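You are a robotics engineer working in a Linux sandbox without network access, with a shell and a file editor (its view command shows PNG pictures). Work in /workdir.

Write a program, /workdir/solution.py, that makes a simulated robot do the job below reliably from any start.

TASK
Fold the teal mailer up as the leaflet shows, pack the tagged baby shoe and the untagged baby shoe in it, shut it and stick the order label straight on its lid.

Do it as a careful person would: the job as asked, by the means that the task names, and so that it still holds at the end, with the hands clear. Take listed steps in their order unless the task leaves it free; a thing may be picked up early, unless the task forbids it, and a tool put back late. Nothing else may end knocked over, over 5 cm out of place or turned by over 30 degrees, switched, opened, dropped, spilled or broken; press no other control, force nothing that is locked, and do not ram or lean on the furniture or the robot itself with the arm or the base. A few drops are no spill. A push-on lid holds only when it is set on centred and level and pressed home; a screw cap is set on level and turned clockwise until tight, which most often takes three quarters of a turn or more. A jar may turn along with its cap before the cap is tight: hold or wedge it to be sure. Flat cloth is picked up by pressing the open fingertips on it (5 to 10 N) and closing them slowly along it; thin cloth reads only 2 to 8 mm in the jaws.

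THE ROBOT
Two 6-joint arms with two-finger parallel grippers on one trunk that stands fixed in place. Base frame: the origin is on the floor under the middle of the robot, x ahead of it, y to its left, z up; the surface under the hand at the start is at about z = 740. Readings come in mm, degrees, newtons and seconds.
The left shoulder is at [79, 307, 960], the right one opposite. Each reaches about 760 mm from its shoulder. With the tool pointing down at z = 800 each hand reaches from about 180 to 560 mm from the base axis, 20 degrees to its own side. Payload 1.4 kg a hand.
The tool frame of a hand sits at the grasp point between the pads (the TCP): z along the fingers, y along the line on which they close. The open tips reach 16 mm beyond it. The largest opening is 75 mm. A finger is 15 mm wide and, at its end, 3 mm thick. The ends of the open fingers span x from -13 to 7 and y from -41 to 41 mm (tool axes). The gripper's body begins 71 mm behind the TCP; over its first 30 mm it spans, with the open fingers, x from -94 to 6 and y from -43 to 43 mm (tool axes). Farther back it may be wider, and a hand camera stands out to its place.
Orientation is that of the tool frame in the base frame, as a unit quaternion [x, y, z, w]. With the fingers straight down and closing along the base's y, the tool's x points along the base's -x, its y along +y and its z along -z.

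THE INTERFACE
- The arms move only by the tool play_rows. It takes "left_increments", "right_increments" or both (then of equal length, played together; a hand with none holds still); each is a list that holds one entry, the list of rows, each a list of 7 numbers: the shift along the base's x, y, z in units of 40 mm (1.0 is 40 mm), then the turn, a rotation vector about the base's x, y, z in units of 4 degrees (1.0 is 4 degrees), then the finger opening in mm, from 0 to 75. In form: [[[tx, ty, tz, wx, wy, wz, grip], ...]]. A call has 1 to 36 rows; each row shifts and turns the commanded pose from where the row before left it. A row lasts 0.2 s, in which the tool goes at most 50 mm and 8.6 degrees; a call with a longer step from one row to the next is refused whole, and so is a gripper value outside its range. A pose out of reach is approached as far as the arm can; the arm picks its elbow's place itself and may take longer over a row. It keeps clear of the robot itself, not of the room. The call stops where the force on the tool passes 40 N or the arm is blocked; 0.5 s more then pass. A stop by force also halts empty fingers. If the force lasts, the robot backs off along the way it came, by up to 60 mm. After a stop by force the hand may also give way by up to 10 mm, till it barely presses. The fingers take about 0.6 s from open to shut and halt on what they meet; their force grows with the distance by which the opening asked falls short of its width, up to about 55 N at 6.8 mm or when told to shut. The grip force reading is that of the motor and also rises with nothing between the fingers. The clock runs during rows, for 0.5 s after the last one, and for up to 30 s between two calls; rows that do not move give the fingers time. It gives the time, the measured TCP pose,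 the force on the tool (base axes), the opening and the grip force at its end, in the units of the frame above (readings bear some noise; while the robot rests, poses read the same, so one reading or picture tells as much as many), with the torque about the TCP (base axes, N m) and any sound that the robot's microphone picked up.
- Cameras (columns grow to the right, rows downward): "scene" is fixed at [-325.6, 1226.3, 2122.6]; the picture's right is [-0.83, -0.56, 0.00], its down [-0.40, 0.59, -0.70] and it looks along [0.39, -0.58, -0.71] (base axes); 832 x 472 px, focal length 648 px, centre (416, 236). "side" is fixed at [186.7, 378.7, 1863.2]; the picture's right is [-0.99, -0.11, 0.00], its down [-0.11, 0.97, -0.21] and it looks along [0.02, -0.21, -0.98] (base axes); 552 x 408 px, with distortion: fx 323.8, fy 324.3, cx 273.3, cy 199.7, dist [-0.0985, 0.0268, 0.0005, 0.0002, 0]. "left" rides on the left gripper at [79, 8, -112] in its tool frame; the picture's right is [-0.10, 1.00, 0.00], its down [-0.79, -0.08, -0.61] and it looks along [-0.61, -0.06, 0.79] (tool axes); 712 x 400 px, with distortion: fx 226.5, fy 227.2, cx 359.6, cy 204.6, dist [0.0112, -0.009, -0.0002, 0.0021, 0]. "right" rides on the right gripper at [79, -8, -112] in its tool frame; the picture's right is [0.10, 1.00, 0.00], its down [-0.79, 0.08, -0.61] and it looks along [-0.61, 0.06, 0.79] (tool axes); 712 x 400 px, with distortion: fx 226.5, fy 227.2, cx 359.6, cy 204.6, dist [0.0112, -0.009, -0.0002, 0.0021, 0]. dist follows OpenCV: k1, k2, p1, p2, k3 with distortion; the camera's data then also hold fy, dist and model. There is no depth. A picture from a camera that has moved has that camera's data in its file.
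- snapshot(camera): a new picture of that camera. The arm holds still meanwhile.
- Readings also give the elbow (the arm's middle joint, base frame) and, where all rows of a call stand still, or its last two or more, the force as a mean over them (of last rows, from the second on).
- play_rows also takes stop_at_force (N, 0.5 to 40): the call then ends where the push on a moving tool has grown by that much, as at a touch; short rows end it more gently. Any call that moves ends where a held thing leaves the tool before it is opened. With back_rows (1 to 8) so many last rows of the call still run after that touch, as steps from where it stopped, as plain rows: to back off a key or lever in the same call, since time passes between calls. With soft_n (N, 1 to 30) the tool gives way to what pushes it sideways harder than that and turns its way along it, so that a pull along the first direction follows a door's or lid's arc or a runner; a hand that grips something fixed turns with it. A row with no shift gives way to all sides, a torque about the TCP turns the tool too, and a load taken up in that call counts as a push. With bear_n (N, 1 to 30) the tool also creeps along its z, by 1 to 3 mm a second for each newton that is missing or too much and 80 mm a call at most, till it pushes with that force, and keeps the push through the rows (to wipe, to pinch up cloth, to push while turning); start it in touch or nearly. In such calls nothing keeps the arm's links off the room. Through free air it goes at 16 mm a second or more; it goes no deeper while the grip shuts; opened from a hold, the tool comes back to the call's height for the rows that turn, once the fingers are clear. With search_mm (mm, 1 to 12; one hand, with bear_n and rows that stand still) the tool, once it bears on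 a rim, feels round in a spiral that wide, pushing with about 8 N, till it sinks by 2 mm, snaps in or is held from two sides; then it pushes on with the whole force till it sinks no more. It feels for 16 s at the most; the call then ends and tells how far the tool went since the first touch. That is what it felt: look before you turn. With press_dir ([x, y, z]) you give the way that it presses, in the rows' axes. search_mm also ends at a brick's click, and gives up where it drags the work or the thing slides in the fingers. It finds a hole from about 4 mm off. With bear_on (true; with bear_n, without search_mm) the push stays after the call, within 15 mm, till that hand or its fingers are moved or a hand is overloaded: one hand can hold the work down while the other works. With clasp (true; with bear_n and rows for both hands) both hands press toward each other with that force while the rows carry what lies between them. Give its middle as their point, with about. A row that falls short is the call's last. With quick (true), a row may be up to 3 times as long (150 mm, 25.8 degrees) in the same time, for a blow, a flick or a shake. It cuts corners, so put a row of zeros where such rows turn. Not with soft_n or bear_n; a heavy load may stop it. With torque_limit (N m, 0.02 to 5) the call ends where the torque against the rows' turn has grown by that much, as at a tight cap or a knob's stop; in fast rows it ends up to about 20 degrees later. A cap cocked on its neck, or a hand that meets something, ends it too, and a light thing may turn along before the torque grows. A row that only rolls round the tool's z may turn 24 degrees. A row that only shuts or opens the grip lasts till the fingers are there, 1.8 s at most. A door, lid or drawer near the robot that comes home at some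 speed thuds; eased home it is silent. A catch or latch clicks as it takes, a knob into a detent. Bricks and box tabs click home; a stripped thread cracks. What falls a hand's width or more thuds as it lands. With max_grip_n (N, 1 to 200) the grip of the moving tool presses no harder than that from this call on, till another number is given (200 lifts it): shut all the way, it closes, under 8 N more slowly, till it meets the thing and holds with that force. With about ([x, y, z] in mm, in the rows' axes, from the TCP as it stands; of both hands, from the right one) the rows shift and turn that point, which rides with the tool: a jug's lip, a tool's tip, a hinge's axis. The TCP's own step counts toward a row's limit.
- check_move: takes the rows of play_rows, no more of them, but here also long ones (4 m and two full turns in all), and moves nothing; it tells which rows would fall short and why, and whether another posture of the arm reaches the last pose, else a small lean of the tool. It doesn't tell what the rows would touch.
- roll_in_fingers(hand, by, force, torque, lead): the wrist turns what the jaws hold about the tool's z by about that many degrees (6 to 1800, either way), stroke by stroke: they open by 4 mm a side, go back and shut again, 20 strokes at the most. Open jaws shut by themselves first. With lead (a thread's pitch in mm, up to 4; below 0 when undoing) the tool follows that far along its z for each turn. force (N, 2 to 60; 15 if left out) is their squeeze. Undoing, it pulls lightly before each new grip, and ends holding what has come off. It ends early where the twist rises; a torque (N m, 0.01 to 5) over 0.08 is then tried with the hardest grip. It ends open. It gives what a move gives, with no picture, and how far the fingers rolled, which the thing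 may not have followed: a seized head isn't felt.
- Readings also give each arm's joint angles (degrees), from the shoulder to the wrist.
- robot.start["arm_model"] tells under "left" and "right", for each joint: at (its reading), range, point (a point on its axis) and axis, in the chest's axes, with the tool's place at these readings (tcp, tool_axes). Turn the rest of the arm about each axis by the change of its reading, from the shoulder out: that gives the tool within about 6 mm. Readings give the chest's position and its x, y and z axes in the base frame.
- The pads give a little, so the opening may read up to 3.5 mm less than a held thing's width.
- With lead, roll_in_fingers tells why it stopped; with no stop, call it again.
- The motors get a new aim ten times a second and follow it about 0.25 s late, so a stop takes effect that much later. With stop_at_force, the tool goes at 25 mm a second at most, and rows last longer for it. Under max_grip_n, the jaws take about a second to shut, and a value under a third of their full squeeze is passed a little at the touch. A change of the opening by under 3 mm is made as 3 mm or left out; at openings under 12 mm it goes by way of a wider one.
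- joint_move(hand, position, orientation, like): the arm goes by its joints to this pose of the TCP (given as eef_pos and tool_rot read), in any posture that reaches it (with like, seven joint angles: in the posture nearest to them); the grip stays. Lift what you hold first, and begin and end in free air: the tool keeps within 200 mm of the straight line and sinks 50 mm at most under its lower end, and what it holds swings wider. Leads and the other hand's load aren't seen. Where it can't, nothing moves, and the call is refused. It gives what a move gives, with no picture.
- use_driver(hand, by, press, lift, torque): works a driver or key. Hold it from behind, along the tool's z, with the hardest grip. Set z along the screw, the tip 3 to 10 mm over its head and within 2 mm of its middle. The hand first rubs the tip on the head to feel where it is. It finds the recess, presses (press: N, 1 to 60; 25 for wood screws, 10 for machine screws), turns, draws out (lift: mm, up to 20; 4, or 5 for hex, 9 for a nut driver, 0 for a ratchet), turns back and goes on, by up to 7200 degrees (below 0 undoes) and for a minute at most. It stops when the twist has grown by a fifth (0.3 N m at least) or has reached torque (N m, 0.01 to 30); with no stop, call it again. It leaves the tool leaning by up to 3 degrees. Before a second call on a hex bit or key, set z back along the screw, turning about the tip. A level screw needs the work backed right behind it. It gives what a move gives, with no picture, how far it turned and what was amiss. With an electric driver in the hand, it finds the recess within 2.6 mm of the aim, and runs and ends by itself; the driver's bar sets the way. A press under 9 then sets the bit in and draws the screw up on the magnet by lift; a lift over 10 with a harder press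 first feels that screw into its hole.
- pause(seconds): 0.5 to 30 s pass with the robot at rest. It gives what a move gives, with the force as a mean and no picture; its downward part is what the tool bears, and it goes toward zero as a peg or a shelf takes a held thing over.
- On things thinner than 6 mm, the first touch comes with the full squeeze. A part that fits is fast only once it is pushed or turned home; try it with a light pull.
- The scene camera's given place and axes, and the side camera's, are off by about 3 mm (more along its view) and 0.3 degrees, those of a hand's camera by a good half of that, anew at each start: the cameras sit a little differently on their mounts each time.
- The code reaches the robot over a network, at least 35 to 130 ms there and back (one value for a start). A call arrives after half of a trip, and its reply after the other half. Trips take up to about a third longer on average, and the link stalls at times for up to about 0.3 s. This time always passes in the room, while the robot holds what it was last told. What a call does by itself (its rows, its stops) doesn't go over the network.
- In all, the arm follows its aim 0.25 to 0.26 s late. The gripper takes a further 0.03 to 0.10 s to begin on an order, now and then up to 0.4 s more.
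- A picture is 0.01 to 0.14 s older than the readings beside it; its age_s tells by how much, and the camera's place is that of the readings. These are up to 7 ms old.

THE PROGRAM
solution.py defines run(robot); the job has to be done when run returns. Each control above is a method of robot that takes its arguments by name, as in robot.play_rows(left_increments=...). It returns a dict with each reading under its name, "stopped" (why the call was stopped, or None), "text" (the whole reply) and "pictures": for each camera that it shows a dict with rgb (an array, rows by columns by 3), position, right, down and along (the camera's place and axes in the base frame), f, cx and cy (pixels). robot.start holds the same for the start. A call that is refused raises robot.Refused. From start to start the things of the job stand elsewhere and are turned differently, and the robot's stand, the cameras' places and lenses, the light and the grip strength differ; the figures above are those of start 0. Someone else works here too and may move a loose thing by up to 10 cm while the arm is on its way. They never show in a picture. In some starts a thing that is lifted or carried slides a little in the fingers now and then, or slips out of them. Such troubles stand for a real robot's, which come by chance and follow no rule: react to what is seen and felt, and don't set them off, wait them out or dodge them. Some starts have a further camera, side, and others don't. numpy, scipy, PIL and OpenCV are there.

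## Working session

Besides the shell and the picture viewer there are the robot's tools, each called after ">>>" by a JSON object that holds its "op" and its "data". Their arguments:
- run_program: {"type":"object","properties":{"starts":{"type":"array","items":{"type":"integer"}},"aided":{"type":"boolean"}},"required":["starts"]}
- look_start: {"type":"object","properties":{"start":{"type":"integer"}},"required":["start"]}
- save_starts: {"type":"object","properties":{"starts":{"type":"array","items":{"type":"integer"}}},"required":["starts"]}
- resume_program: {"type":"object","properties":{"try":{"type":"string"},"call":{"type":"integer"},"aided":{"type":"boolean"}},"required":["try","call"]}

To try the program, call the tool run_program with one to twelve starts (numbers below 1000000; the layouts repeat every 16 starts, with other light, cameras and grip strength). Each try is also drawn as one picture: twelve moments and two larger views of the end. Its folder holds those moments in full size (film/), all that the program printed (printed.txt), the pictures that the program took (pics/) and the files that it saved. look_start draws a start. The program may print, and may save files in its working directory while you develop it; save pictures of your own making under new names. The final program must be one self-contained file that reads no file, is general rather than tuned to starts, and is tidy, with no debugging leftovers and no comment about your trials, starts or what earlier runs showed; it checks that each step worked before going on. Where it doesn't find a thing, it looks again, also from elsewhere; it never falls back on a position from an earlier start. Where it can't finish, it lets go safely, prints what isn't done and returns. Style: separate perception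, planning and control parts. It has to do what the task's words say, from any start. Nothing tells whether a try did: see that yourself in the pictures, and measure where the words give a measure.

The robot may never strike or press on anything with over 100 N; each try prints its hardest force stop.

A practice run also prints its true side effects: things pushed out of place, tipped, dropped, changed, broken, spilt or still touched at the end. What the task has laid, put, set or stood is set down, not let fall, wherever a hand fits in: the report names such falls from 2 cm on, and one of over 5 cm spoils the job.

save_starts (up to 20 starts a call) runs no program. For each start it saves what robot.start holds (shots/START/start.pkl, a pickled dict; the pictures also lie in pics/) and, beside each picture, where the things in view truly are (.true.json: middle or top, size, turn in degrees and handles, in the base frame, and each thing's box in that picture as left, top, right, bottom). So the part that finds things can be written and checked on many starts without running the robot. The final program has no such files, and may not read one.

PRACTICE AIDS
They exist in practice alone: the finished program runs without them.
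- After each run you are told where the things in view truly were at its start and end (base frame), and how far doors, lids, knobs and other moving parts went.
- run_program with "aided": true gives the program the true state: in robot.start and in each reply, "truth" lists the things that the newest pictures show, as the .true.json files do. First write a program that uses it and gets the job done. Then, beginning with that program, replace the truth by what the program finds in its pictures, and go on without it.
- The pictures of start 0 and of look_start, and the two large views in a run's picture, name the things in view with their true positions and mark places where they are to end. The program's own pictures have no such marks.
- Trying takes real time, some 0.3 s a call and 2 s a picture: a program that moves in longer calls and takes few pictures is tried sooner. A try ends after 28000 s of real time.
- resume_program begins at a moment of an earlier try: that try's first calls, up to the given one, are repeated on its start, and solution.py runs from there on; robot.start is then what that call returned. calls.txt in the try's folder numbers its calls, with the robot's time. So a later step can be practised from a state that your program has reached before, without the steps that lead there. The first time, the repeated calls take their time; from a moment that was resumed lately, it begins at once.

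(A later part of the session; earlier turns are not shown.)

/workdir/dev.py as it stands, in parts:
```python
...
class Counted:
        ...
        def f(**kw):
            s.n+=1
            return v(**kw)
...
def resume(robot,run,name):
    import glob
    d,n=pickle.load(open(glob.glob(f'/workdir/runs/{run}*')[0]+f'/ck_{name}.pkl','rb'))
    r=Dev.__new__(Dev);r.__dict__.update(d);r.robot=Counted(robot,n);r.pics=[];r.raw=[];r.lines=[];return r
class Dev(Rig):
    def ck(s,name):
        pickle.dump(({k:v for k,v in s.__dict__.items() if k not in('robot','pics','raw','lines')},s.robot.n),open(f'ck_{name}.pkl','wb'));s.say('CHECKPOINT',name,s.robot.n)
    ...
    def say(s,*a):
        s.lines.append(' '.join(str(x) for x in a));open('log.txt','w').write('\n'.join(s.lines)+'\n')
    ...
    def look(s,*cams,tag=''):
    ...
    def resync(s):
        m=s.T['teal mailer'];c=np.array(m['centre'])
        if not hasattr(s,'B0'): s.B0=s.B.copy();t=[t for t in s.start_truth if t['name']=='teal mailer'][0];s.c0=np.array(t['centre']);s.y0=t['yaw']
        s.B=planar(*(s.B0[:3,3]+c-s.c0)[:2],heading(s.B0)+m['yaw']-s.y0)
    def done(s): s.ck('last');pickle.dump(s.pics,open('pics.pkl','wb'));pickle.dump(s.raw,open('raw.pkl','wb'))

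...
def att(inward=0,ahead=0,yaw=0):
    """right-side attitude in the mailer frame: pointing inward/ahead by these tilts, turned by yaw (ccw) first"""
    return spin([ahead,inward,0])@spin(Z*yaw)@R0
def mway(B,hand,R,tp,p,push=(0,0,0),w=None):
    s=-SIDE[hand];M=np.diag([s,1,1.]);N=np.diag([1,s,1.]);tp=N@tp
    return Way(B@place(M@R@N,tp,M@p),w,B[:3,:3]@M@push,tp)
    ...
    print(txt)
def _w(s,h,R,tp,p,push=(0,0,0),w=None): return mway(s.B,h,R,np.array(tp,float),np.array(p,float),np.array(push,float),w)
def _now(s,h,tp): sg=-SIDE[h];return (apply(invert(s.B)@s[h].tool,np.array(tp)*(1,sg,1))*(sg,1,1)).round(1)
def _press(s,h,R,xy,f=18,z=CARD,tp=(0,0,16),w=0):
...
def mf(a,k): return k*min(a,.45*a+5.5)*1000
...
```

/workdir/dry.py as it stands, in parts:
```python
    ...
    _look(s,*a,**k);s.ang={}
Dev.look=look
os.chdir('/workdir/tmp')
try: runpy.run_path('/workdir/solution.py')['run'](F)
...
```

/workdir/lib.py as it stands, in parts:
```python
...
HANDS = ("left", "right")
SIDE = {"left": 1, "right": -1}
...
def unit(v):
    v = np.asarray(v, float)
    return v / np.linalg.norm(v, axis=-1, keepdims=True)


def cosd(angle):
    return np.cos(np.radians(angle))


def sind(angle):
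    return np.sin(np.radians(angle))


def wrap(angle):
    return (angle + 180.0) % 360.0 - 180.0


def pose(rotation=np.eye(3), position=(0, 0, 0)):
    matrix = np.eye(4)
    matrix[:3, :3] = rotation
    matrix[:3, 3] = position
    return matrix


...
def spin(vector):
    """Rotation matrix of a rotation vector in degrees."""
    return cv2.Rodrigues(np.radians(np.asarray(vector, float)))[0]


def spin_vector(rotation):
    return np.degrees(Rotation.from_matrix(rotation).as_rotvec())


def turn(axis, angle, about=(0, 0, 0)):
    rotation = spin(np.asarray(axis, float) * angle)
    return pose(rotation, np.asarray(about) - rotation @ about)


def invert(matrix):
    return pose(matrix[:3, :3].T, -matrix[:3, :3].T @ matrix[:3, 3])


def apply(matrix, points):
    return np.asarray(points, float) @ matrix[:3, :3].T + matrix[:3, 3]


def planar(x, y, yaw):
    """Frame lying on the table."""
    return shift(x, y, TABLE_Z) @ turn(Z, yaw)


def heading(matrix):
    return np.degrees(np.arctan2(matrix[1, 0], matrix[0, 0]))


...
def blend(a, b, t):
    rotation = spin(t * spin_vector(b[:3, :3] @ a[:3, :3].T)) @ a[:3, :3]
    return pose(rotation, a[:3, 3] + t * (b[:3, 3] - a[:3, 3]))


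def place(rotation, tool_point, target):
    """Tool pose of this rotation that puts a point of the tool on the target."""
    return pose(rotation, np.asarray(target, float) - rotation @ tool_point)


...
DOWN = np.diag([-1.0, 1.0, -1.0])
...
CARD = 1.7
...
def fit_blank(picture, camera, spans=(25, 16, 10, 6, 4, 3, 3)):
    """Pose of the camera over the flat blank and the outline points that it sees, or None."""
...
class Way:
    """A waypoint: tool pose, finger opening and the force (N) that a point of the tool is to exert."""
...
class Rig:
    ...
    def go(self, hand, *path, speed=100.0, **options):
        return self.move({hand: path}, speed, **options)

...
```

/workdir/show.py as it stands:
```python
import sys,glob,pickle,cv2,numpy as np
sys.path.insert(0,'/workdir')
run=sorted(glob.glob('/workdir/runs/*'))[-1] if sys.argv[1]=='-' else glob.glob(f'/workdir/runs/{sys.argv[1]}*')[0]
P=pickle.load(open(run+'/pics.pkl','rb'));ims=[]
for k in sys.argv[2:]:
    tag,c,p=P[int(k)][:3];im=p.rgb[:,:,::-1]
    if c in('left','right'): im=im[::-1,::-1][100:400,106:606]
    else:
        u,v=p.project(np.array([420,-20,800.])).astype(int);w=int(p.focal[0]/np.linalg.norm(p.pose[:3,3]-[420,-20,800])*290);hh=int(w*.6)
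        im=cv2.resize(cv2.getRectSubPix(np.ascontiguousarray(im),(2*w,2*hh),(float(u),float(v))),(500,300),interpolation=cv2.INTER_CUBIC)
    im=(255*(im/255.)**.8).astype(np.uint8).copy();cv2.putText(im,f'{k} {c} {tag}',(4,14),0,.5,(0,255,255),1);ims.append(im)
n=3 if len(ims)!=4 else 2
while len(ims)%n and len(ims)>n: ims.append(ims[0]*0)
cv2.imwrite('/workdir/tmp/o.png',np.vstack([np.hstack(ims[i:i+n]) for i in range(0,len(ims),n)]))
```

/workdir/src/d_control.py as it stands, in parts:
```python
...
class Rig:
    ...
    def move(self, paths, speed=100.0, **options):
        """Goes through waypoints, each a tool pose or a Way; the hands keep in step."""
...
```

```bash
cd /workdir && cat > solution.py <<'EOF'
import sys
sys.path.insert(0,'/workdir')
from dev import *
def run(robot):
    r=Dev(robot)
    try: exp(r)
    finally: r.done()
def slide(r,target,f=8):
    tp=np.array([0,0,16.]);B=r.B;mid=blend(B,target,.5);d=mid[:3,:3].T@Y
    P={h:np.array([0,20,CARD])+SIDE[h]*110*d for h in HANDS}
    R={h:spin(X*-SIDE[h]*20)@spin(Y*-10)@spin(Z*-SIDE[h]*20)@DOWN for h in HANDS}
    def W(h,F,up=0,k=0,drag=0): 
        v=apply(blend(B,target,1),P[h])-apply(B,P[h])
        return Way(place(R[h],tp,apply(F,P[h])+up*Z),0,np.array([0,0,-k]))
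    r.move({h:[W(h,B,40)] for h in HANDS},speed=200)
    r.move({h:[W(h,B,4),*[W(h,B,0,k) for k in(1,3,f)]] for h in HANDS},speed=50)
    r.move({h:[W(h,blend(B,target,t),0,f) for t in np.linspace(0,1,9)[1:]] for h in HANDS},speed=60)
    r.move({h:[W(h,target),W(h,target,80)] for h in HANDS},speed=150)
    r.look('scene');r.resync()
def exp(r):
    r.look('scene');r.resync()
    slide(r,planar(390,0,180));r.ck('turned')
EOF
python3 dry.py
```

```text
dry: time 18 {}
```

>>> {"op": "run_program", "data": {"starts": [3], "aided": true}}

```text
start 3: the program ran to its end; ended at 11 s after 6 calls; force stops 0; side effects: none; picture: runs/033_start3/film.png
truly, at the start (base frame, mm): teal mailer middle [431.0, -43.0, 741.0], turned -87.0 degrees; tagged baby shoe middle [430.0, 258.0, 761.0], turned 87.0 degrees; teal mailer inside top [435.0, -43.0, 742.0], turned -87.0 degrees; untagged baby shoe middle [610.0, 205.0, 761.0], turned -59.0 degrees; order label middle [542.0, -427.0, 815.0], turned -55.0 degrees; teal mailer right front ear middle [347.0, -159.0, 741.0], turned to -0.0 degrees (shut 90.0, open 0.0); teal mailer left front ear middle [335.0, 63.0, 741.0], turned to -0.0 degrees (shut 90.0, open 0.0); teal mailer right wall top middle [439.0, -189.0, 741.0], turned to 0.0 degrees (shut 90.0, open 0.0); teal mailer right outer wall middle [437.0, -158.0, 741.0], turned to 0.0 degrees (shut 90.0, open 0.0); teal mailer right inner wall middle [440.0, -220.0, 741.0], turned to 0.0 degrees (shut 90.0, open 0.0); teal mailer left wall top middle [423.0, 103.0, 741.0], turned to 0.0 degrees (shut 90.0, open 0.0); teal mailer left inner wall middle [421.0, 134.0, 741.0], turned to 0.0 degrees (shut 90.0, open 0.0); teal mailer left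 outer wall middle [425.0, 72.0, 741.0], turned to 0.0 degrees (shut 90.0, open 0.0); teal mailer front wall middle [340.0, -48.0, 741.0], turned to 0.0 degrees (shut 90.0, open 0.0); teal mailer right back ear middle [526.0, -149.0, 741.0], turned to 0.0 degrees (shut 90.0, open 0.0); teal mailer left back ear middle [514.0, 73.0, 741.0], turned to 0.0 degrees (shut 90.0, open 0.0)
truly, at the end (base frame, mm): teal mailer middle [381.0, -10.0, 741.0], turned -159.0 degrees; tagged baby shoe middle [430.0, 258.0, 761.0], turned 87.0 degrees; teal mailer inside top [382.0, -14.0, 742.0], turned -159.0 degrees; untagged baby shoe middle [610.0, 205.0, 761.0], turned -59.0 degrees; order label middle [542.0, -427.0, 815.0], turned -55.0 degrees; teal mailer right back ear middle [310.0, -134.0, 741.0], turned to 0.0 degrees (shut 90.0, open 0.0); teal mailer left outer wall middle [488.0, 31.0, 741.0], turned to 0.0 degrees (shut 90.0, open 0.0); teal mailer left front ear middle [452.0, 113.0, 741.0], turned to 0.1 degrees (shut 90.0, open 0.0); teal mailer right outer wall middle [274.0, -52.0, 741.0], turned to -0.0 degrees (shut 90.0, open 0.0); teal mailer left wall top middle [517.0, 42.0, 741.0], turned to 0.2 degrees (shut 90.0, open 0.0); teal mailer right wall top middle [244.0, -63.0, 741.0], turned to -0.0 degrees (shut 90.0, open 0.0); teal mailer left inner wall middle [546.0, 54.0, 741.0], turned to 0.1 degrees (shut 90.0, open 0.0); teal mailer right inner wall middle [216.0, -74.0, 741.0], turned to -0.0 degrees (shut 90.0, open 0.0); teal mailer back wall middle [414.0, -95.0, 741.0], turned to -0.0 degrees (shut 90.0, open 0.0); teal mailer front wall middle [348.0, 74.0, 741.0], turned to 0.2 degrees (shut 90.0, open 0.0); teal mailer right lid wing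 middle [354.0, -217.0, 741.0], turned to 0.1 degrees (shut 90.0, open 0.0)
truly, parts that move: teal mailer right front ear turns from 90 (shut) to 0 (open) degrees: -0 at the start, -0 to -0 on the way, -0 at the end; teal mailer left front ear turns from 90 (shut) to 0 (open) degrees: -0 at the start, -0 to 0.1 on the way, 0.1 at the end; teal mailer right wall top turns from 90 (shut) to 0 (open) degrees: 0 at the start, 0 to 0 on the way, -0 at the end; teal mailer right outer wall turns from 90 (shut) to 0 (open) degrees: 0 at the start, 0 to 0 on the way, -0 at the end; teal mailer right inner wall turns from 90 (shut) to 0 (open) degrees: 0 at the start, 0 to 0 on the way, -0 at the end; teal mailer left wall top turns from 90 (shut) to 0 (open) degrees: 0 at the start, 0 to 0.2 on the way, 0.2 at the end; teal mailer left inner wall turns from 90 (shut) to 0 (open) degrees: 0 at the start, 0 to 0.1 on the way, 0.1 at the end; teal mailer left outer wall turns from 90 (shut) to 0 (open) degrees: 0 at the start, 0 to 0 on the way, 0 at the end
```

```bash
cd /workdir && cat $(ls -d runs/* | tail -1)/log.txt
```

```text
LOOK 0  [431.0, -43.0, 741.0] -87.0 tilt 0 {}
LOOK 1  [381.0, -10.0, 741.0] -159.0 tilt 0 {}
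CHECKPOINT turned 6
CHECKPOINT last 6
```

```bash
cd /workdir && python3 - <<'EOF'
s=open('dev.py').read()
s=s.replace("def _w(s,h,R,tp,p,push=(0,0,0),w=None): return mway(s.B,","def _W(s): return s.B@turn(Z,90*round(wrap(-90-heading(s.B))/90))\nDev.W=property(_W)\ndef _w(s,h,R,tp,p,push=(0,0,0),w=None): return mway(s.W,")
s=s.replace("apply(invert(s.B)@s[h].tool,np.array(tp)*(1,sg,1))","apply(invert(s.W)@s[h].tool,np.array(tp)*(1,sg,1))")
s+='''
def _slide(r,target,f=8):
    tp=np.array([0,0,16.]);B=r.B;mid=blend(B,target,.5);d=mid[:3,:3].T@Y
    P={h:np.array([0,20,CARD])+SIDE[h]*110*d for h in HANDS}
    R={h:spin(X*-SIDE[h]*20)@spin(Y*-10)@spin(Z*-SIDE[h]*20)@DOWN for h in HANDS}
    def W(h,t,up=0,k=0,drag=0):
        F=blend(B,target,t);v=unit(apply(blend(B,target,t+.01),P[h])-apply(F,P[h]))
        return Way(place(R[h],tp,apply(F,P[h])+up*Z),0,-k*Z+drag*k*v)
    r.move({h:[W(h,0,40)] for h in HANDS},speed=200)
    r.move({h:[W(h,0,4),*[W(h,0,0,k) for k in(1,3,f)]] for h in HANDS},speed=50)
    r.move({h:[W(h,t,0,f,.5) for t in np.linspace(0,1,9)]+[W(h,1,0,f),W(h,1),W(h,1,15),W(h,1,80)] for h in HANDS},speed=80)
    r.look('scene');r.resync()
Dev.slide=_slide
def pol(r,a,x0=62,y=0): return np.array([x0+r*cosd(a),y,r*sind(a)])
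def tang(a): return np.array([-sind(a),0,cosd(a)])
'''
open('dev.py','w').write(s)
EOF
cat > solution.py <<'EOF'
import sys
sys.path.insert(0,'/workdir')
from dev import *
def run(robot):
    r=resume(robot,'033','turned')
    try: exp(r)
    finally: r.done()
def crank(r,h,y,angles,rad=44):
    tp=[0,3,16]
    return [r.w(h,att(np.interp(a,[70,150],[58,35])),tp,pol(rad,a,y=y),(mf(a,.003)/rad+np.interp(a,[140,160],[0,5]))*tang(a)) for a in angles]
def exp(r):
    r.slide(planar(400,-10,180))
    h,g='left','right';tp=[3,3,16];y=-30
    r.move({g:[r.w(g,att(25),[0,0,16],[20,y,60],w=0)],h:[r.w(h,att(0),tp,[130,y,60],w=0)]},speed=200)
    r.press(g,att(25),[20,y],20);r.ck('held')
    for i in range(2):
        R=r.lift(h,att(0),tp,[62,y],[1,0],58.1,.003,34,mid=34)
        r.go(h,r.w(h,R,tp,[135,y,30]),speed=80);r.look(h)
        if r.ang.get('F',99)>8: break
    tp=[0,3,16]
    r.go(h,r.w(h,att(58),tp,[135,y,20]),r.w(h,att(58),tp,[122,y,7]),speed=120)
    r.go(h,*crank(r,h,y,[8,20,35,50,70,90]),speed=50);r.say(r.now(h,tp));r.look(h)
    r.go(h,*crank(r,h,y,[110,130,145,156]),speed=50);r.say(r.now(h,tp));r.look(h)
    r.go(h,*[r.w(h,att(35),tp,pol(44,a,y=y)) for a in(130,100,70)],r.w(h,att(25),tp,[95,y,100]),speed=80);r.look(h);r.ck('F')
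    r.resync();h,g=g,h;r.off(h,60);tp=[3,3,16];y=-10
    r.move({h:[r.w(h,att(0),tp,[304,y,60])],g:[r.w(g,att(22),[0,0,16],[20,y,100])]},speed=200)
    r.press(g,att(22),[20,y],20);r.ck('held2')
    R=r.lift(h,att(0),tp,[241.8,y],[1,0],53,.003,30);r.go(h,r.w(h,R,tp,[310,y,30]),speed=80);r.look(h);tp=[0,3,16]
    r.go(h,r.w(h,att(58),tp,[310,y,20]),r.w(h,att(58),tp,[298,y,6]),speed=120)
    for path in ([(222,1.5),(218,8),(215,20)],[(185,40),(150,55)],[(100,62),(60,62),(44,65)]):
        r.go(h,*[r.w(h,att(58),tp,pol(q,a,y=y),mf(a,.003)/q*tang(a)) for q,a in path],speed=70);r.say(r.now(h,tp));r.look(h)
    r.ck('B65')
    r.go(h,*crank(r,h,y,[80,95,110]),speed=50);r.say(r.now(h,tp));r.look(h)
    r.go(h,*crank(r,h,y,[130,145,156]),speed=50);r.say(r.now(h,tp));r.look(h,'scene')
    r.go(h,*[r.w(h,att(58),tp,pol(44,a,y=y)) for a in(130,100,70)],r.w(h,att(58),tp,[200,y,40]),speed=80);r.look(h,'scene');r.ck('B')
EOF
python3 dry.py
```

```text
dry: time 49 {'L17 hh': -9, 'L17 mgl': 3, 'L18 mgl': 5, 'L18 hh': -1}Traceback (most recent call last):
  File "/workdir/dry.py", line 46, in <module>
    try: runpy.run_path('/workdir/solution.py')['run'](F)
         ~~~~~~~~~~~~~~~~~~~~~~~~~~~~~~~~~~~~~~~~~~~~~^^^
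  File "/workdir/solution.py", line 6, in run
    try: exp(r)
         ~~~^^^
  File "/workdir/solution.py", line 29, in exp
    r.go(h,r.w(h,att(58),tp,[310,y,20]),r.w(h,att(58),tp,[298,y,6]),speed=120)
    ~~~~^^^^^^^^^^^^^^^^^^^^^^^^^^^^^^^^^^^^^^^^^^^^^^^^^^^^^^^^^^^^^^^^^^^^^^
  File "/workdir/lib.py", line 633, in go
    return self.move({hand: path}, speed, **options)
           ~~~~~~~~~^^^^^^^^^^^^^^^^^^^^^^^^^^^^^^^^
  File "/workdir/lib.py", line 627, in move
    raise Failed(f"the {hand} hand cannot reach where it is needed")
lib.Failed: the right hand cannot reach where it is needed
```

```bash
cd /workdir && sed -i "s/    r.look('scene');r.resync()\nDev.slide/XX/" dev.py && python3 - <<'EOF'
s=open('/workdir/dev.py').read()
s=s.replace("    r.look('scene');r.resync()\nDev.slide","    r.B=target;r.look('scene');r.resync()\nDev.slide")
open('/workdir/dev.py','w').write(s)
s=open('/workdir/dry.py').read()
s=s.replace("Dev.look=look\n","Dev.look=look;Dev.resync=lambda s:None\n")
open('/workdir/dry.py','w').write(s)
EOF
python3 dry.py
```

```text
dry: time 62 {'L17 hh': -17, 'L18 hh': -9}
```

```bash
cd /workdir && sed -i 's/r.w(g,att(25),\[0,0,16\],\[20,y,60\],w=0)/r.w(g,att(40),[0,0,16],[30,y,60],w=0)/; s/r.press(g,att(25),\[20,y\],20)/r.press(g,att(40),[30,y],20)/' solution.py && python3 dry.py
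```

```text
dry: time 63 {}
```

>>> {"op": "resume_program", "data": {"try": "033_start3", "call": 6, "aided": true}}

```text
start 3: the program crashed; ended at 69 s after 32 calls; force stops 0; side effects: mailer is still touched; picture: runs/034_start3/film.png
truly, at the start (base frame, mm): teal mailer middle [431.0, -43.0, 741.0], turned -87.0 degrees; tagged baby shoe middle [430.0, 258.0, 761.0], turned 87.0 degrees; teal mailer inside top [435.0, -43.0, 742.0], turned -87.0 degrees; untagged baby shoe middle [610.0, 205.0, 761.0], turned -59.0 degrees; order label middle [542.0, -427.0, 815.0], turned -55.0 degrees; teal mailer right front ear middle [347.0, -159.0, 741.0], turned to -0.0 degrees (shut 90.0, open 0.0); teal mailer left front ear middle [335.0, 63.0, 741.0], turned to -0.0 degrees (shut 90.0, open 0.0); teal mailer right wall top middle [439.0, -189.0, 741.0], turned to 0.0 degrees (shut 90.0, open 0.0); teal mailer right outer wall middle [437.0, -158.0, 741.0], turned to 0.0 degrees (shut 90.0, open 0.0); teal mailer right inner wall middle [440.0, -220.0, 741.0], turned to 0.0 degrees (shut 90.0, open 0.0); teal mailer left wall top middle [423.0, 103.0, 741.0], turned to 0.0 degrees (shut 90.0, open 0.0); teal mailer left inner wall middle [421.0, 134.0, 741.0], turned to 0.0 degrees (shut 90.0, open 0.0); teal mailer left outer wall middle [425.0, 72.0, 741.0], turned to 0.0 degrees (shut 90.0, open 0.0); teal mailer front wall middle [340.0, -48.0, 741.0], turned to 0.0 degrees (shut 90.0, open 0.0); teal mailer right back ear middle [526.0, -149.0, 741.0], turned to 0.0 degrees (shut 90.0, open 0.0); teal mailer left back ear middle [514.0, 73.0, 741.0], turned to 0.0 degrees (shut 90.0, open 0.0)
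truly, at the end (base frame, mm): teal mailer middle [388.0, -8.0, 741.0], turned -167.0 degrees; tagged baby shoe middle [430.0, 258.0, 761.0], turned 87.0 degrees; teal mailer inside top [389.0, -12.0, 742.0], turned -167.0 degrees; untagged baby shoe middle [610.0, 205.0, 761.0], turned -59.0 degrees; order label middle [542.0, -427.0, 815.0], turned -55.0 degrees; teal mailer back wall middle [409.0, -97.0, 741.0], turned to 0.0 degrees (shut 90.0, open 0.0); teal mailer front wall middle [367.0, 80.0, 741.0], turned to 0.0 degrees (shut 90.0, open 0.0); teal mailer right outer wall middle [276.0, -35.0, 741.0], turned to 0.2 degrees (shut 90.0, open 0.0); teal mailer right back ear middle [301.0, -121.0, 741.0], turned to 0.4 degrees (shut 90.0, open 0.0); teal mailer right front ear middle [259.0, 53.0, 741.0], turned to 0.1 degrees (shut 90.0, open 0.0); teal mailer right wall top middle [246.0, -42.0, 741.0], turned to 0.0 degrees (shut 90.0, open 0.0); teal mailer lid middle [430.0, -184.0, 741.0], turned to -0.0 degrees (shut 90.0, open 0.0); teal mailer left back ear middle [517.0, -70.0, 741.0], turned to 0.1 degrees (shut 90.0, open 0.0); teal mailer left front ear middle [475.0, 104.0, 741.0], turned to 0.1 degrees (shut 90.0, open 0.0); teal mailer left outer wall middle [500.0, 18.0, 741.0], turned to 0.0 degrees (shut 90.0, open 0.0); teal mailer right inner wall middle [216.0, -49.0, 741.0], turned to 0.0 degrees (shut 90.0, open 0.0)
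truly, parts that move: teal mailer right front ear turns from 90 (shut) to 0 (open) degrees: -0 at the start, -0 to 0.1 on the way, 0.1 at the end; teal mailer left front ear turns from 90 (shut) to 0 (open) degrees: -0 at the start, -0 to 0.1 on the way, 0.1 at the end; teal mailer right wall top turns from 90 (shut) to 0 (open) degrees: 0 at the start, 0 to 0 on the way, 0 at the end; teal mailer right outer wall turns from 90 (shut) to 0 (open) degrees: 0 at the start, -0.1 to 0.3 on the way, 0.2 at the end; teal mailer right inner wall turns from 90 (shut) to 0 (open) degrees: 0 at the start, 0 to 0 on the way, 0 at the end; teal mailer left wall top turns from 90 (shut) to 0 (open) degrees: 0 at the start, 0 to 0.2 on the way, 0.2 at the end; teal mailer left inner wall turns from 90 (shut) to 0 (open) degrees: 0 at the start, 0 to 0.1 on the way, 0.1 at the end; teal mailer left outer wall turns from 90 (shut) to 0 (open) degrees: 0 at the start, 0 to 0 on the way, 0 at the end
Traceback (most recent call last):
  File "solution.py", line 6, in run
    try: exp(r)
         ~~~^^^
  File "solution.py", line 17, in exp
    R=r.lift(h,att(0),tp,[62,y],[1,0],58.1,.003,34,mid=34)
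  File "/workdir/dev.py", line 120, in _lift
    raise Failed('no lift')
lib.Failed: no lift
```

```bash
cd /workdir && cat $(ls -d runs/* | tail -1)/log.txt
```

```text
LOOK 0  [388.0, -8.0, 741.0] -167.0 tilt 0 {'Rw': 0.3}
CHECKPOINT held 14
lift -2 3.4 0.8 [129.6 -30.7   1.1] [117.4 -28.2   1. ] r 36.4 a 42.8 False
lift -4 2.8 0.8 [128.9 -29.8   0.6] [119.4 -29.2   1. ] r 40.3 a 41.2 False
lift -2 4 0.8 [129.8 -31.3   0.9] [117.2 -30.2   1.1] r 33.5 a 44.0 False
lift -6 3.4 0.7 [128.7 -29.8   0.7] [117.5 -28.8   0.9] r 35.6 a 42.4 False
CHECKPOINT last 38
```

```bash
cd /workdir && python3 - <<'EOF'
import cv2,glob
im=cv2.imread(glob.glob('runs/034*/film.png')[0]);print(im.shape)
import os;print(sorted(os.listdir(glob.glob('runs/034*/film')[0])))
fs=sorted(glob.glob('runs/034*/film/*'))
ims=[cv2.imread(f) for f in fs];print([i.shape for i in ims])
sel=[ims[k][120:400,200:620] for k in (2,4,5,6,7,8)]
cv2.imwrite('tmp/o.png',cv2.resize(cv2.vconcat([cv2.hconcat(sel[:3]),cv2.hconcat(sel[3:])]),None,fx=1.2,fy=1.2))
EOF
```

```text
(1000, 1280, 3)
['00_0s.png', '01_10s.png', '02_11s.png', '03_20s.png', '04_27s.png', '05_36s.png', '06_41s.png', '07_46s.png', '08_52s.png', '09_62s.png', '10_67s.png', '11_69s.png']
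[(400, 640, 3), (400, 640, 3), (400, 640, 3), (400, 640, 3), (400, 640, 3), (400, 640, 3), (400, 640, 3), (400, 640, 3), (400, 640, 3), (400, 640, 3), (400, 640, 3), (400, 640, 3)]
```

View /workdir/tmp/o.png

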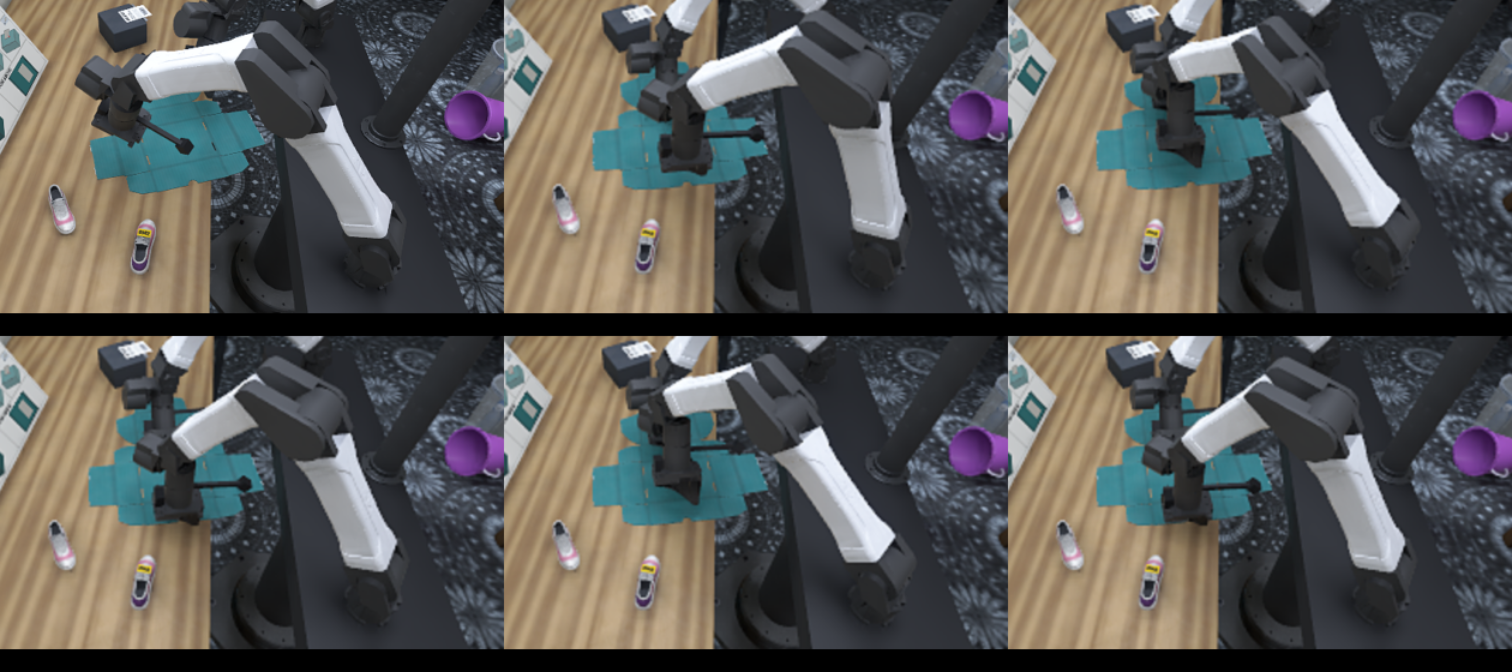

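```bash
cd /workdir && cat >> dev.py <<'EOF'
def _see(s,h,use=False):
    s.look(h);p=s.pics[-1][2];f=fit_blank(p,invert(s.B)@p.pose)
    if f is None: s.say('see: none');return
    F=p.pose@invert(f[0]);D=invert(s.B)@F;tip=apply(invert(s.B)@s[h].tool,[0,0,16.]);tv=apply(invert(F)@s[h].tool,[0,0,16.])
    s.say('see',h,'tip model',tip,'vision',tv,'rot',spin_vector(D[:3,:3]),len(f[1]))
Dev.see=_see
EOF
cat > solution.py <<'EOF'
import sys
sys.path.insert(0,'/workdir')
from dev import *
def run(robot):
    r=resume(robot,'034','held')
    try: exp(r)
    finally: r.done()
def exp(r):
    h,g='left','right';tp=[3,3,16];y=-30;R=att(-2)
    r.see(h);r.see(g)
    r.go(h,r.w(h,R,tp,[129,y,20]));r.see(h)
    for x in (140,129,110):
        e=np.array([x,y,0.])
        r.go(h,r.w(h,R,tp,e+10*Z),r.w(h,R,tp,e+1.5*Z),r.w(h,R,tp,e,-Z),r.w(h,R,tp,e,-2.5*Z),r.w(h,R,tp,e,-5*Z),speed=30);r.see(h);r.off(h,10)
EOF
```

```text
(no output)
```

>>> {"op": "resume_program", "data": {"try": "034_start3", "call": 14, "aided": true}}

```text
start 3: the program ran to its end; ended at 38 s after 13 calls; force stops 0; side effects: mailer is still touched; picture: runs/035_start3/film.png
truly, at the start (base frame, mm): teal mailer middle [431.0, -43.0, 741.0], turned -87.0 degrees; tagged baby shoe middle [430.0, 258.0, 761.0], turned 87.0 degrees; teal mailer inside top [435.0, -43.0, 742.0], turned -87.0 degrees; untagged baby shoe middle [610.0, 205.0, 761.0], turned -59.0 degrees; order label middle [542.0, -427.0, 815.0], turned -55.0 degrees; teal mailer right front ear middle [347.0, -159.0, 741.0], turned to -0.0 degrees (shut 90.0, open 0.0); teal mailer left front ear middle [335.0, 63.0, 741.0], turned to -0.0 degrees (shut 90.0, open 0.0); teal mailer right wall top middle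 [439.0, -189.0, 741.0], turned to 0.0 degrees (shut 90.0, open 0.0); teal mailer right outer wall middle [437.0, -158.0, 741.0], turned to 0.0 degrees (shut 90.0, open 0.0); teal mailer right inner wall middle [440.0, -220.0, 741.0], turned to 0.0 degrees (shut 90.0, open 0.0); teal mailer left wall top middle [423.0, 103.0, 741.0], turned to 0.0 degrees (shut 90.0, open 0.0); teal mailer left inner wall middle [421.0, 134.0, 741.0], turned to 0.0 degrees (shut 90.0, open 0.0); teal mailer left outer wall middle [425.0, 72.0, 741.0], turned to 0.0 degrees (shut 90.0, open 0.0); teal mailer front wall middle [340.0, -48.0, 741.0], turned to 0.0 degrees (shut 90.0, open 0.0); teal mailer right back ear middle [526.0, -149.0, 741.0], turned to 0.0 degrees (shut 90.0, open 0.0); teal mailer left back ear middle [514.0, 73.0, 741.0], turned to 0.0 degrees (shut 90.0, open 0.0)
truly, at the end (base frame, mm): teal mailer middle [388.0, -8.0, 741.0], turned -167.0 degrees; tagged baby shoe middle [430.0, 258.0, 761.0], turned 87.0 degrees; teal mailer inside top [389.0, -12.0, 742.0], turned -167.0 degrees; untagged baby shoe middle [610.0, 205.0, 761.0], turned -59.0 degrees; order label middle [542.0, -427.0, 815.0], turned -55.0 degrees; teal mailer front wall middle [367.0, 80.0, 741.0], turned to -0.0 degrees (shut 90.0, open 0.0); teal mailer back wall middle [409.0, -97.0, 741.0], turned to 0.0 degrees (shut 90.0, open 0.0); teal mailer right front ear middle [259.0, 53.0, 741.0], turned to 0.1 degrees (shut 90.0, open 0.0); teal mailer right outer wall middle [276.0, -35.0, 741.0], turned to 0.1 degrees (shut 90.0, open 0.0); teal mailer right back ear middle [301.0, -121.0, 741.0], turned to 0.2 degrees (shut 90.0, open 0.0); teal mailer right wall top middle [245.0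, -42.0, 741.0], turned to -0.0 degrees (shut 90.0, open 0.0); teal mailer left front ear middle [475.0, 105.0, 741.0], turned to 0.1 degrees (shut 90.0, open 0.0); teal mailer lid middle [430.0, -184.0, 741.0], turned to -0.0 degrees (shut 90.0, open 0.0); teal mailer left back ear middle [516.0, -69.0, 741.0], turned to 0.1 degrees (shut 90.0, open 0.0); teal mailer left outer wall middle [500.0, 19.0, 741.0], turned to 0.0 degrees (shut 90.0, open 0.0); teal mailer right inner wall middle [215.0, -49.0, 741.0], turned to -0.0 degrees (shut 90.0, open 0.0)
truly, parts that move: teal mailer right front ear turns from 90 (shut) to 0 (open) degrees: -0 at the start, -0 to 0.1 on the way, 0.1 at the end; teal mailer left front ear turns from 90 (shut) to 0 (open) degrees: -0 at the start, -0 to 0.1 on the way, 0.1 at the end; teal mailer right wall top turns from 90 (shut) to 0 (open) degrees: 0 at the start, 0 to 0 on the way, -0 at the end; teal mailer right outer wall turns from 90 (shut) to 0 (open) degrees: 0 at the start, -0.1 to 0.1 on the way, 0.1 at the end; teal mailer right inner wall turns from 90 (shut) to 0 (open) degrees: 0 at the start, 0 to 0 on the way, -0 at the end; teal mailer left wall top turns from 90 (shut) to 0 (open) degrees: 0 at the start, 0 to 0.2 on the way, 0.2 at the end; teal mailer left inner wall turns from 90 (shut) to 0 (open) degrees: 0 at the start, 0 to 0.1 on the way, 0.1 at the end; teal mailer left outer wall turns from 90 (shut) to 0 (open) degrees: 0 at the start, 0 to 0 on the way, 0 at the end
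```

```bash
cd /workdir && cat $(ls -d runs/* | tail -1)/log.txt | grep -v LOOK; python3 show.py - 0 1 3 4
```

```text
see left tip model [  28.6 -134.2   61.1] vision [  29.1 -134.2   61.6] rot [ 0.2 -0.2  0.1] 74
see right tip model [32.  33.  -2.4] vision [30.  31.4  2.3] rot [ 0.9 -0.5  0. ] 63
see left tip model [  29.3 -134.9   18.6] vision [  28.1 -134.6   19. ] rot [ 0.  -0.   0.2] 67
see left tip model [  28.2 -143.5    1. ] vision [  26.4 -143.1    0.7] rot [-0.1 -0.   0.4] 72
see left tip model [  25.7 -132.3    1. ] vision [  24.9 -131.9    1.1] rot [-0.1 -0.1  0.2] 66
see left tip model [  24.2 -113.1    2.6] vision [  23.8 -112.6    4. ] rot [-0.   0.1  0.1] 63
CHECKPOINT last 27
```

View /workdir/tmp/o.png

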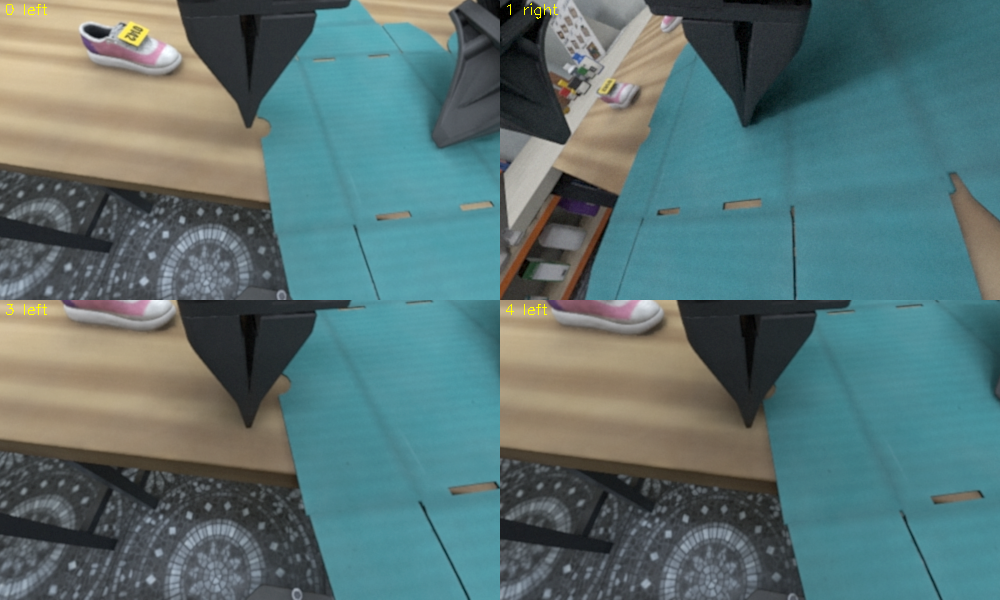

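```bash
cd /workdir && cat > solution.py <<'EOF'
import sys
sys.path.insert(0,'/workdir')
from dev import *
def run(robot):
    r=resume(robot,'034','held')
    try: exp(r)
    finally: r.done()
def trial(s,h,th,F,follow,push,R0_=att(0),tp=[3,3,16],y=-30,down=5):
    hinge=np.array([62,y,0.]);run=X;L=58.1;e=hinge+L*run;ax=np.cross(run,Z);R=spin(-th*ax)@R0_
    s.go(h,s.w(h,R,tp,e+7*run+12*Z,w=0),speed=150)
    s.go(h,s.w(h,R,tp,e+5*run+2.5*Z),s.w(h,R,tp,e+5*run,-Z),s.w(h,R,tp,e+5*run,-2.5*Z),s.w(h,R,tp,e+5*run,-down*Z),speed=30);out=[s.now(h,tp)]
    s.go(h,s.w(h,R,tp,e,-push*run-down*Z),speed=20);out.append(s.now(h,tp));r0=out[1][0]-62+.7;z0=out[1][2]
    def way(a): return s.w(h,spin(ax*follow*a)@R,tp,hinge+r0*np.array([cosd(a),0,sind(a)])+z0*Z,mf(a,.003)/L*tang(a)-F*np.array([cosd(a),0,sind(a)]))
    txt=''
    for A in([0,4],[8],[12]):
        s.go(h,*[way(a) for a in A],speed=25);s.look(h);s.lines.pop();p=s.now(h,tp)-hinge-z0*Z;f=s.ang.get('F',0)
        txt+=f' ({np.hypot(p[0],p[2]):.1f} {np.degrees(np.arctan2(p[2],p[0])):.1f} {f})'
        if np.hypot(p[0],p[2])<r0-5: break
    s.say(th,F,follow,push,*out,txt)
    s.go(h,s.w(h,R,tp,e+12*run+16*Z),speed=100)
def exp(r):
    for v in((-2,3.4,.8,6.4),(-2,2.2,.8,6.4),(-2,2.2,.8,8),(-12,2.5,.8,6.4),(-12,3.4,0,6.4),(0,3.4,0,6.4),(-20,2.5,0,6.4),(-6,1.5,.8,6.4),(-6,4.5,.8,8)):
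        trial(r,'left',*v)
EOF
python3 dry.py
```

```text
dry: time 43 {}
```

>>> {"op": "resume_program", "data": {"try": "034_start3", "call": 14, "aided": true}}

```text
start 3: the program ran to its end; ended at 108 s after 86 calls; force stops 0; side effects: mailer is still touched; picture: runs/036_start3/film.png
truly, at the start (base frame, mm): teal mailer middle [431.0, -43.0, 741.0], turned -87.0 degrees; tagged baby shoe middle [430.0, 258.0, 761.0], turned 87.0 degrees; teal mailer inside top [435.0, -43.0, 742.0], turned -87.0 degrees; untagged baby shoe middle [610.0, 205.0, 761.0], turned -59.0 degrees; order label middle [542.0, -427.0, 815.0], turned -55.0 degrees; teal mailer right front ear middle [347.0, -159.0, 741.0], turned to -0.0 degrees (shut 90.0, open 0.0); teal mailer left front ear middle [335.0, 63.0, 741.0], turned to -0.0 degrees (shut 90.0, open 0.0); teal mailer right wall top middle [439.0, -189.0, 741.0], turned to 0.0 degrees (shut 90.0, open 0.0); teal mailer right outer wall middle [437.0, -158.0, 741.0], turned to 0.0 degrees (shut 90.0, open 0.0); teal mailer right inner wall middle [440.0, -220.0, 741.0], turned to 0.0 degrees (shut 90.0, open 0.0); teal mailer left wall top middle [423.0, 103.0, 741.0], turned to 0.0 degrees (shut 90.0, open 0.0); teal mailer left inner wall middle [421.0, 134.0, 741.0], turned to 0.0 degrees (shut 90.0, open 0.0); teal mailer left outer wall middle [425.0, 72.0, 741.0], turned to 0.0 degrees (shut 90.0, open 0.0); teal mailer front wall middle [340.0, -48.0, 741.0], turned to 0.0 degrees (shut 90.0, open 0.0); teal mailer right back ear middle [526.0, -149.0, 741.0], turned to 0.0 degrees (shut 90.0, open 0.0); teal mailer left back ear middle [514.0, 73.0, 741.0], turned to 0.0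 degrees (shut 90.0, open 0.0)
truly, at the end (base frame, mm): teal mailer middle [388.0, -8.0, 741.0], turned -167.0 degrees; tagged baby shoe middle [430.0, 258.0, 761.0], turned 87.0 degrees; teal mailer inside top [389.0, -12.0, 742.0], turned -167.0 degrees; untagged baby shoe middle [610.0, 205.0, 761.0], turned -59.0 degrees; order label middle [542.0, -427.0, 815.0], turned -55.0 degrees; teal mailer front wall middle [367.0, 80.0, 741.0], turned to -0.0 degrees (shut 90.0, open 0.0); teal mailer back wall middle [409.0, -97.0, 741.0], turned to 0.0 degrees (shut 90.0, open 0.0); teal mailer right outer wall middle [276.0, -35.0, 741.0], turned to 0.2 degrees (shut 90.0, open 0.0); teal mailer right back ear middle [301.0, -121.0, 741.0], turned to 0.4 degrees (shut 90.0, open 0.0); teal mailer right front ear middle [259.0, 53.0, 741.0], turned to 0.1 degrees (shut 90.0, open 0.0); teal mailer right wall top middle [246.0, -42.0, 741.0], turned to 0.0 degrees (shut 90.0, open 0.0); teal mailer lid middle [430.0, -184.0, 741.0], turned to -0.0 degrees (shut 90.0, open 0.0); teal mailer left front ear middle [475.0, 104.0, 741.0], turned to 0.0 degrees (shut 90.0, open 0.0); teal mailer left back ear middle [517.0, -70.0, 741.0], turned to 0.1 degrees (shut 90.0, open 0.0); teal mailer left outer wall middle [500.0, 18.0, 741.0], turned to 0.0 degrees (shut 90.0, open 0.0); teal mailer right inner wall middle [216.0, -49.0, 741.0], turned to -0.0 degrees (shut 90.0, open 0.0)
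truly, parts that move: teal mailer right front ear turns from 90 (shut) to 0 (open) degrees: -0 at the start, -0 to 0.1 on the way, 0.1 at the end; teal mailer left front ear turns from 90 (shut) to 0 (open) degrees: -0 at the start, -0 to 0.1 on the way, 0 at the end; teal mailer right wall top turns from 90 (shut) to 0 (open) degrees: 0 at the start, 0 to 0 on the way, 0 at the end; teal mailer right outer wall turns from 90 (shut) to 0 (open) degrees: 0 at the start, 0 to 0.3 on the way, 0.2 at the end; teal mailer right inner wall turns from 90 (shut) to 0 (open) degrees: 0 at the start, 0 to 0 on the way, -0 at the end; teal mailer left wall top turns from 90 (shut) to 0 (open) degrees: 0 at the start, 0 to 0 on the way, 0 at the end; teal mailer left inner wall turns from 90 (shut) to 0 (open) degrees: 0 at the start, 0 to 0 on the way, 0 at the end; teal mailer left outer wall turns from 90 (shut) to 0 (open) degrees: 0 at the start, 0 to 0 on the way, 0 at the end
```

```bash
cd /workdir && cat $(ls -d runs/* | tail -1)/log.txt | grep -v LOOK
```

```text
-2 3.4 0.8 6.4 [129.5 -31.9   0.8] [117.4 -30.3   1.1]  (56.4 3.4 3.0) (56.6 6.5 6.5) (56.3 9.7 9.2)
-2 2.2 0.8 6.4 [126.2 -30.1   1. ] [117.3 -29.6   1.3]  (56.8 2.2 2.3) (56.9 6.2 6.3) (48.5 12.5 -0.0)
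-2 2.2 0.8 8 [126.6 -29.    1. ] [117.1 -28.8   0.7]  (56.6 2.9 2.1) (56.8 6.6 5.9) (50.4 11.6 -0.0)
-12 2.5 0.8 6.4 [126.3 -28.4   0.8] [117.3 -28.5   0.8]  (57.5 2.8 2.3) (57.8 5.4 4.9) (39.9 14.8 0.3)
-12 3.4 0 6.4 [126.8 -28.4   0.7] [117.3 -28.4   0.8]  (56.2 2.3 2.4) (56.3 7.1 7.3) (56.5 8.8 8.9)
0 3.4 0 6.4 [127.6 -31.4   1.2] [117.3 -30.3   1.2]  (56.2 2.4 2.5) (56.0 7.7 7.5) (44.6 17.1 -0.0)
-20 2.5 0 6.4 [125.  -28.3   0.6] [117.5 -28.7   0.4]  (57.6 3.0 2.4) (50.8 7.6 0.5)
-6 1.5 0.8 6.4 [128.6 -30.1   0.8] [117.3 -29.9   0.9]  (57.4 2.9 2.8) (48.6 9.3 0.6)
-6 4.5 0.8 8 [127.1 -28.9   0.7] [116.9 -29.1   1. ]  (56.1 3.0 3.2) (56.0 6.4 6.5) (56.2 9.0 9.2)
CHECKPOINT last 100
```

```bash
cd /workdir && python3 - <<'EOF'
s=open('solution.py').read()
s=s.replace("for A in([0,4],[8],[12]):","for A in([0,4,8,12],[16],[20],[25],[32]):")
s=s.replace("    for v in((-2,3.4,.8,6.4),(-2,2.2,.8,6.4),(-2,2.2,.8,8),(-12,2.5,.8,6.4),(-12,3.4,0,6.4),(0,3.4,0,6.4),(-20,2.5,0,6.4),(-6,1.5,.8,6.4),(-6,4.5,.8,8)):\n        trial(r,'left',*v)","    for v in((-2,3.4,.8,6.4),(-6,3.4,.4,6.4),(-2,4.5,.8,7),(-6,4.5,.8,7),(-6,6,.8,8),(-10,6,.5,8)):\n        trial(r,'left',*v);r.look('left')\n        if r.ang.get('F',0)>4: break")
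open('solution.py','w').write(s)
EOF
python3 dry.py
```

```text
dry: time 39 {}
```

>>> {"op": "resume_program", "data": {"try": "034_start3", "call": 14, "aided": true}}

```text
start 3: the program ran to its end; ended at 70 s after 50 calls; force stops 0; side effects: mailer is still touched; picture: runs/037_start3/film.png
truly, at the start (base frame, mm): teal mailer middle [431.0, -43.0, 741.0], turned -87.0 degrees; tagged baby shoe middle [430.0, 258.0, 761.0], turned 87.0 degrees; teal mailer inside top [435.0, -43.0, 742.0], turned -87.0 degrees; untagged baby shoe middle [610.0, 205.0, 761.0], turned -59.0 degrees; order label middle [542.0, -427.0, 815.0], turned -55.0 degrees; teal mailer right front ear middle [347.0, -159.0, 741.0], turned to -0.0 degrees (shut 90.0, open 0.0); teal mailer left front ear middle [335.0, 63.0, 741.0], turned to -0.0 degrees (shut 90.0, open 0.0); teal mailer right wall top middle [439.0, -189.0, 741.0], turned to 0.0 degrees (shut 90.0, open 0.0); teal mailer right outer wall middle [437.0, -158.0, 741.0], turned to 0.0 degrees (shut 90.0, open 0.0); teal mailer right inner wall middle [440.0, -220.0, 741.0], turned to 0.0 degrees (shut 90.0, open 0.0); teal mailer left wall top middle [423.0, 103.0, 741.0], turned to 0.0 degrees (shut 90.0, open 0.0); teal mailer left inner wall middle [421.0, 134.0, 741.0], turned to 0.0 degrees (shut 90.0, open 0.0); teal mailer left outer wall middle [425.0, 72.0, 741.0], turned to 0.0 degrees (shut 90.0, open 0.0); teal mailer front wall middle [340.0, -48.0, 741.0], turned to 0.0 degrees (shut 90.0, open 0.0); teal mailer right back ear middle [526.0, -149.0, 741.0], turned to 0.0 degrees (shut 90.0, open 0.0); teal mailer left back ear middle [514.0, 73.0, 741.0], turned to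 0.0 degrees (shut 90.0, open 0.0)
truly, at the end (base frame, mm): teal mailer middle [388.0, -8.0, 741.0], turned -167.0 degrees; tagged baby shoe middle [430.0, 258.0, 761.0], turned 87.0 degrees; teal mailer inside top [389.0, -12.0, 742.0], turned -167.0 degrees; untagged baby shoe middle [610.0, 205.0, 761.0], turned -59.0 degrees; order label middle [542.0, -427.0, 815.0], turned -55.0 degrees; teal mailer front wall middle [367.0, 80.0, 745.0], turned to 8.9 degrees (shut 90.0, open 0.0); teal mailer back wall middle [409.0, -97.0, 741.0], turned to 0.0 degrees (shut 90.0, open 0.0); teal mailer right outer wall middle [276.0, -35.0, 741.0], turned to 0.1 degrees (shut 90.0, open 0.0); teal mailer right back ear middle [301.0, -121.0, 741.0], turned to 0.2 degrees (shut 90.0, open 0.0); teal mailer right front ear middle [259.0, 53.0, 745.0], turned to 0.1 degrees (shut 90.0, open 0.0); teal mailer right wall top middle [246.0, -42.0, 741.0], turned to -0.0 degrees (shut 90.0, open 0.0); teal mailer lid middle [430.0, -184.0, 741.0], turned to -0.0 degrees (shut 90.0, open 0.0); teal mailer left front ear middle [475.0, 104.0, 745.0], turned to 0.1 degrees (shut 90.0, open 0.0); teal mailer left back ear middle [517.0, -69.0, 741.0], turned to 0.1 degrees (shut 90.0, open 0.0); teal mailer left outer wall middle [500.0, 18.0, 741.0], turned to 0.0 degrees (shut 90.0, open 0.0); teal mailer right inner wall middle [216.0, -49.0, 741.0], turned to -0.0 degrees (shut 90.0, open 0.0)
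truly, parts that move: teal mailer right front ear turns from 90 (shut) to 0 (open) degrees: -0 at the start, -0 to 0.1 on the way, 0.1 at the end; teal mailer left front ear turns from 90 (shut) to 0 (open) degrees: -0 at the start, -0 to 0.1 on the way, 0.1 at the end; teal mailer right wall top turns from 90 (shut) to 0 (open) degrees: 0 at the start, 0 to 0 on the way, -0 at the end; teal mailer right outer wall turns from 90 (shut) to 0 (open) degrees: 0 at the start, 0 to 0.1 on the way, 0.1 at the end; teal mailer right inner wall turns from 90 (shut) to 0 (open) degrees: 0 at the start, 0 to 0 on the way, -0 at the end; teal mailer left wall top turns from 90 (shut) to 0 (open) degrees: 0 at the start, 0 to 0 on the way, 0 at the end; teal mailer left inner wall turns from 90 (shut) to 0 (open) degrees: 0 at the start, 0 to 0 on the way, 0 at the end; teal mailer left outer wall turns from 90 (shut) to 0 (open) degrees: 0 at the start, 0 to 0 on the way, 0 at the end
```

```bash
cd /workdir && cat $(ls -d runs/* | tail -1)/log.txt
```

```text
-2 3.4 0.8 6.4 [130.4 -32.7   0.9] [117.7 -30.8   1. ]  (56.7 10.3 9.8) (56.7 13.1 12.5) (34.9 30.8 0.0)
LOOK 3  [388.0, -8.0, 741.0] -167.0 tilt 0 {}
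-6 3.4 0.4 6.4 [125.9 -28.4   0.9] [117.8 -28.1   1. ]  (56.4 9.1 8.7) (56.6 12.7 12.4) (47.9 19.5 -0.0)
LOOK 7  [388.0, -8.0, 741.0] -167.0 tilt 0 {}
-2 4.5 0.8 7 [128.1 -30.8   1. ] [117.4 -30.3   1.2]  (56.1 9.2 8.8) (56.1 11.9 11.6) (56.1 15.2 15.0) (44.8 22.3 2.1)
LOOK 12  [388.0, -8.0, 741.0] -167.0 tilt 0 {'F': 2.1}
-6 4.5 0.8 7 [126.2 -28.4   0.8] [117.6 -28.2   1. ]  (56.8 9.5 11.7) (56.7 12.6 14.3) (57.0 14.6 17.0) (56.8 19.6 21.1) (56.9 27.1 28.4)
LOOK 18  [388.0, -8.0, 741.0] -167.0 tilt 0 {'F': 8.9}
CHECKPOINT last 64
```

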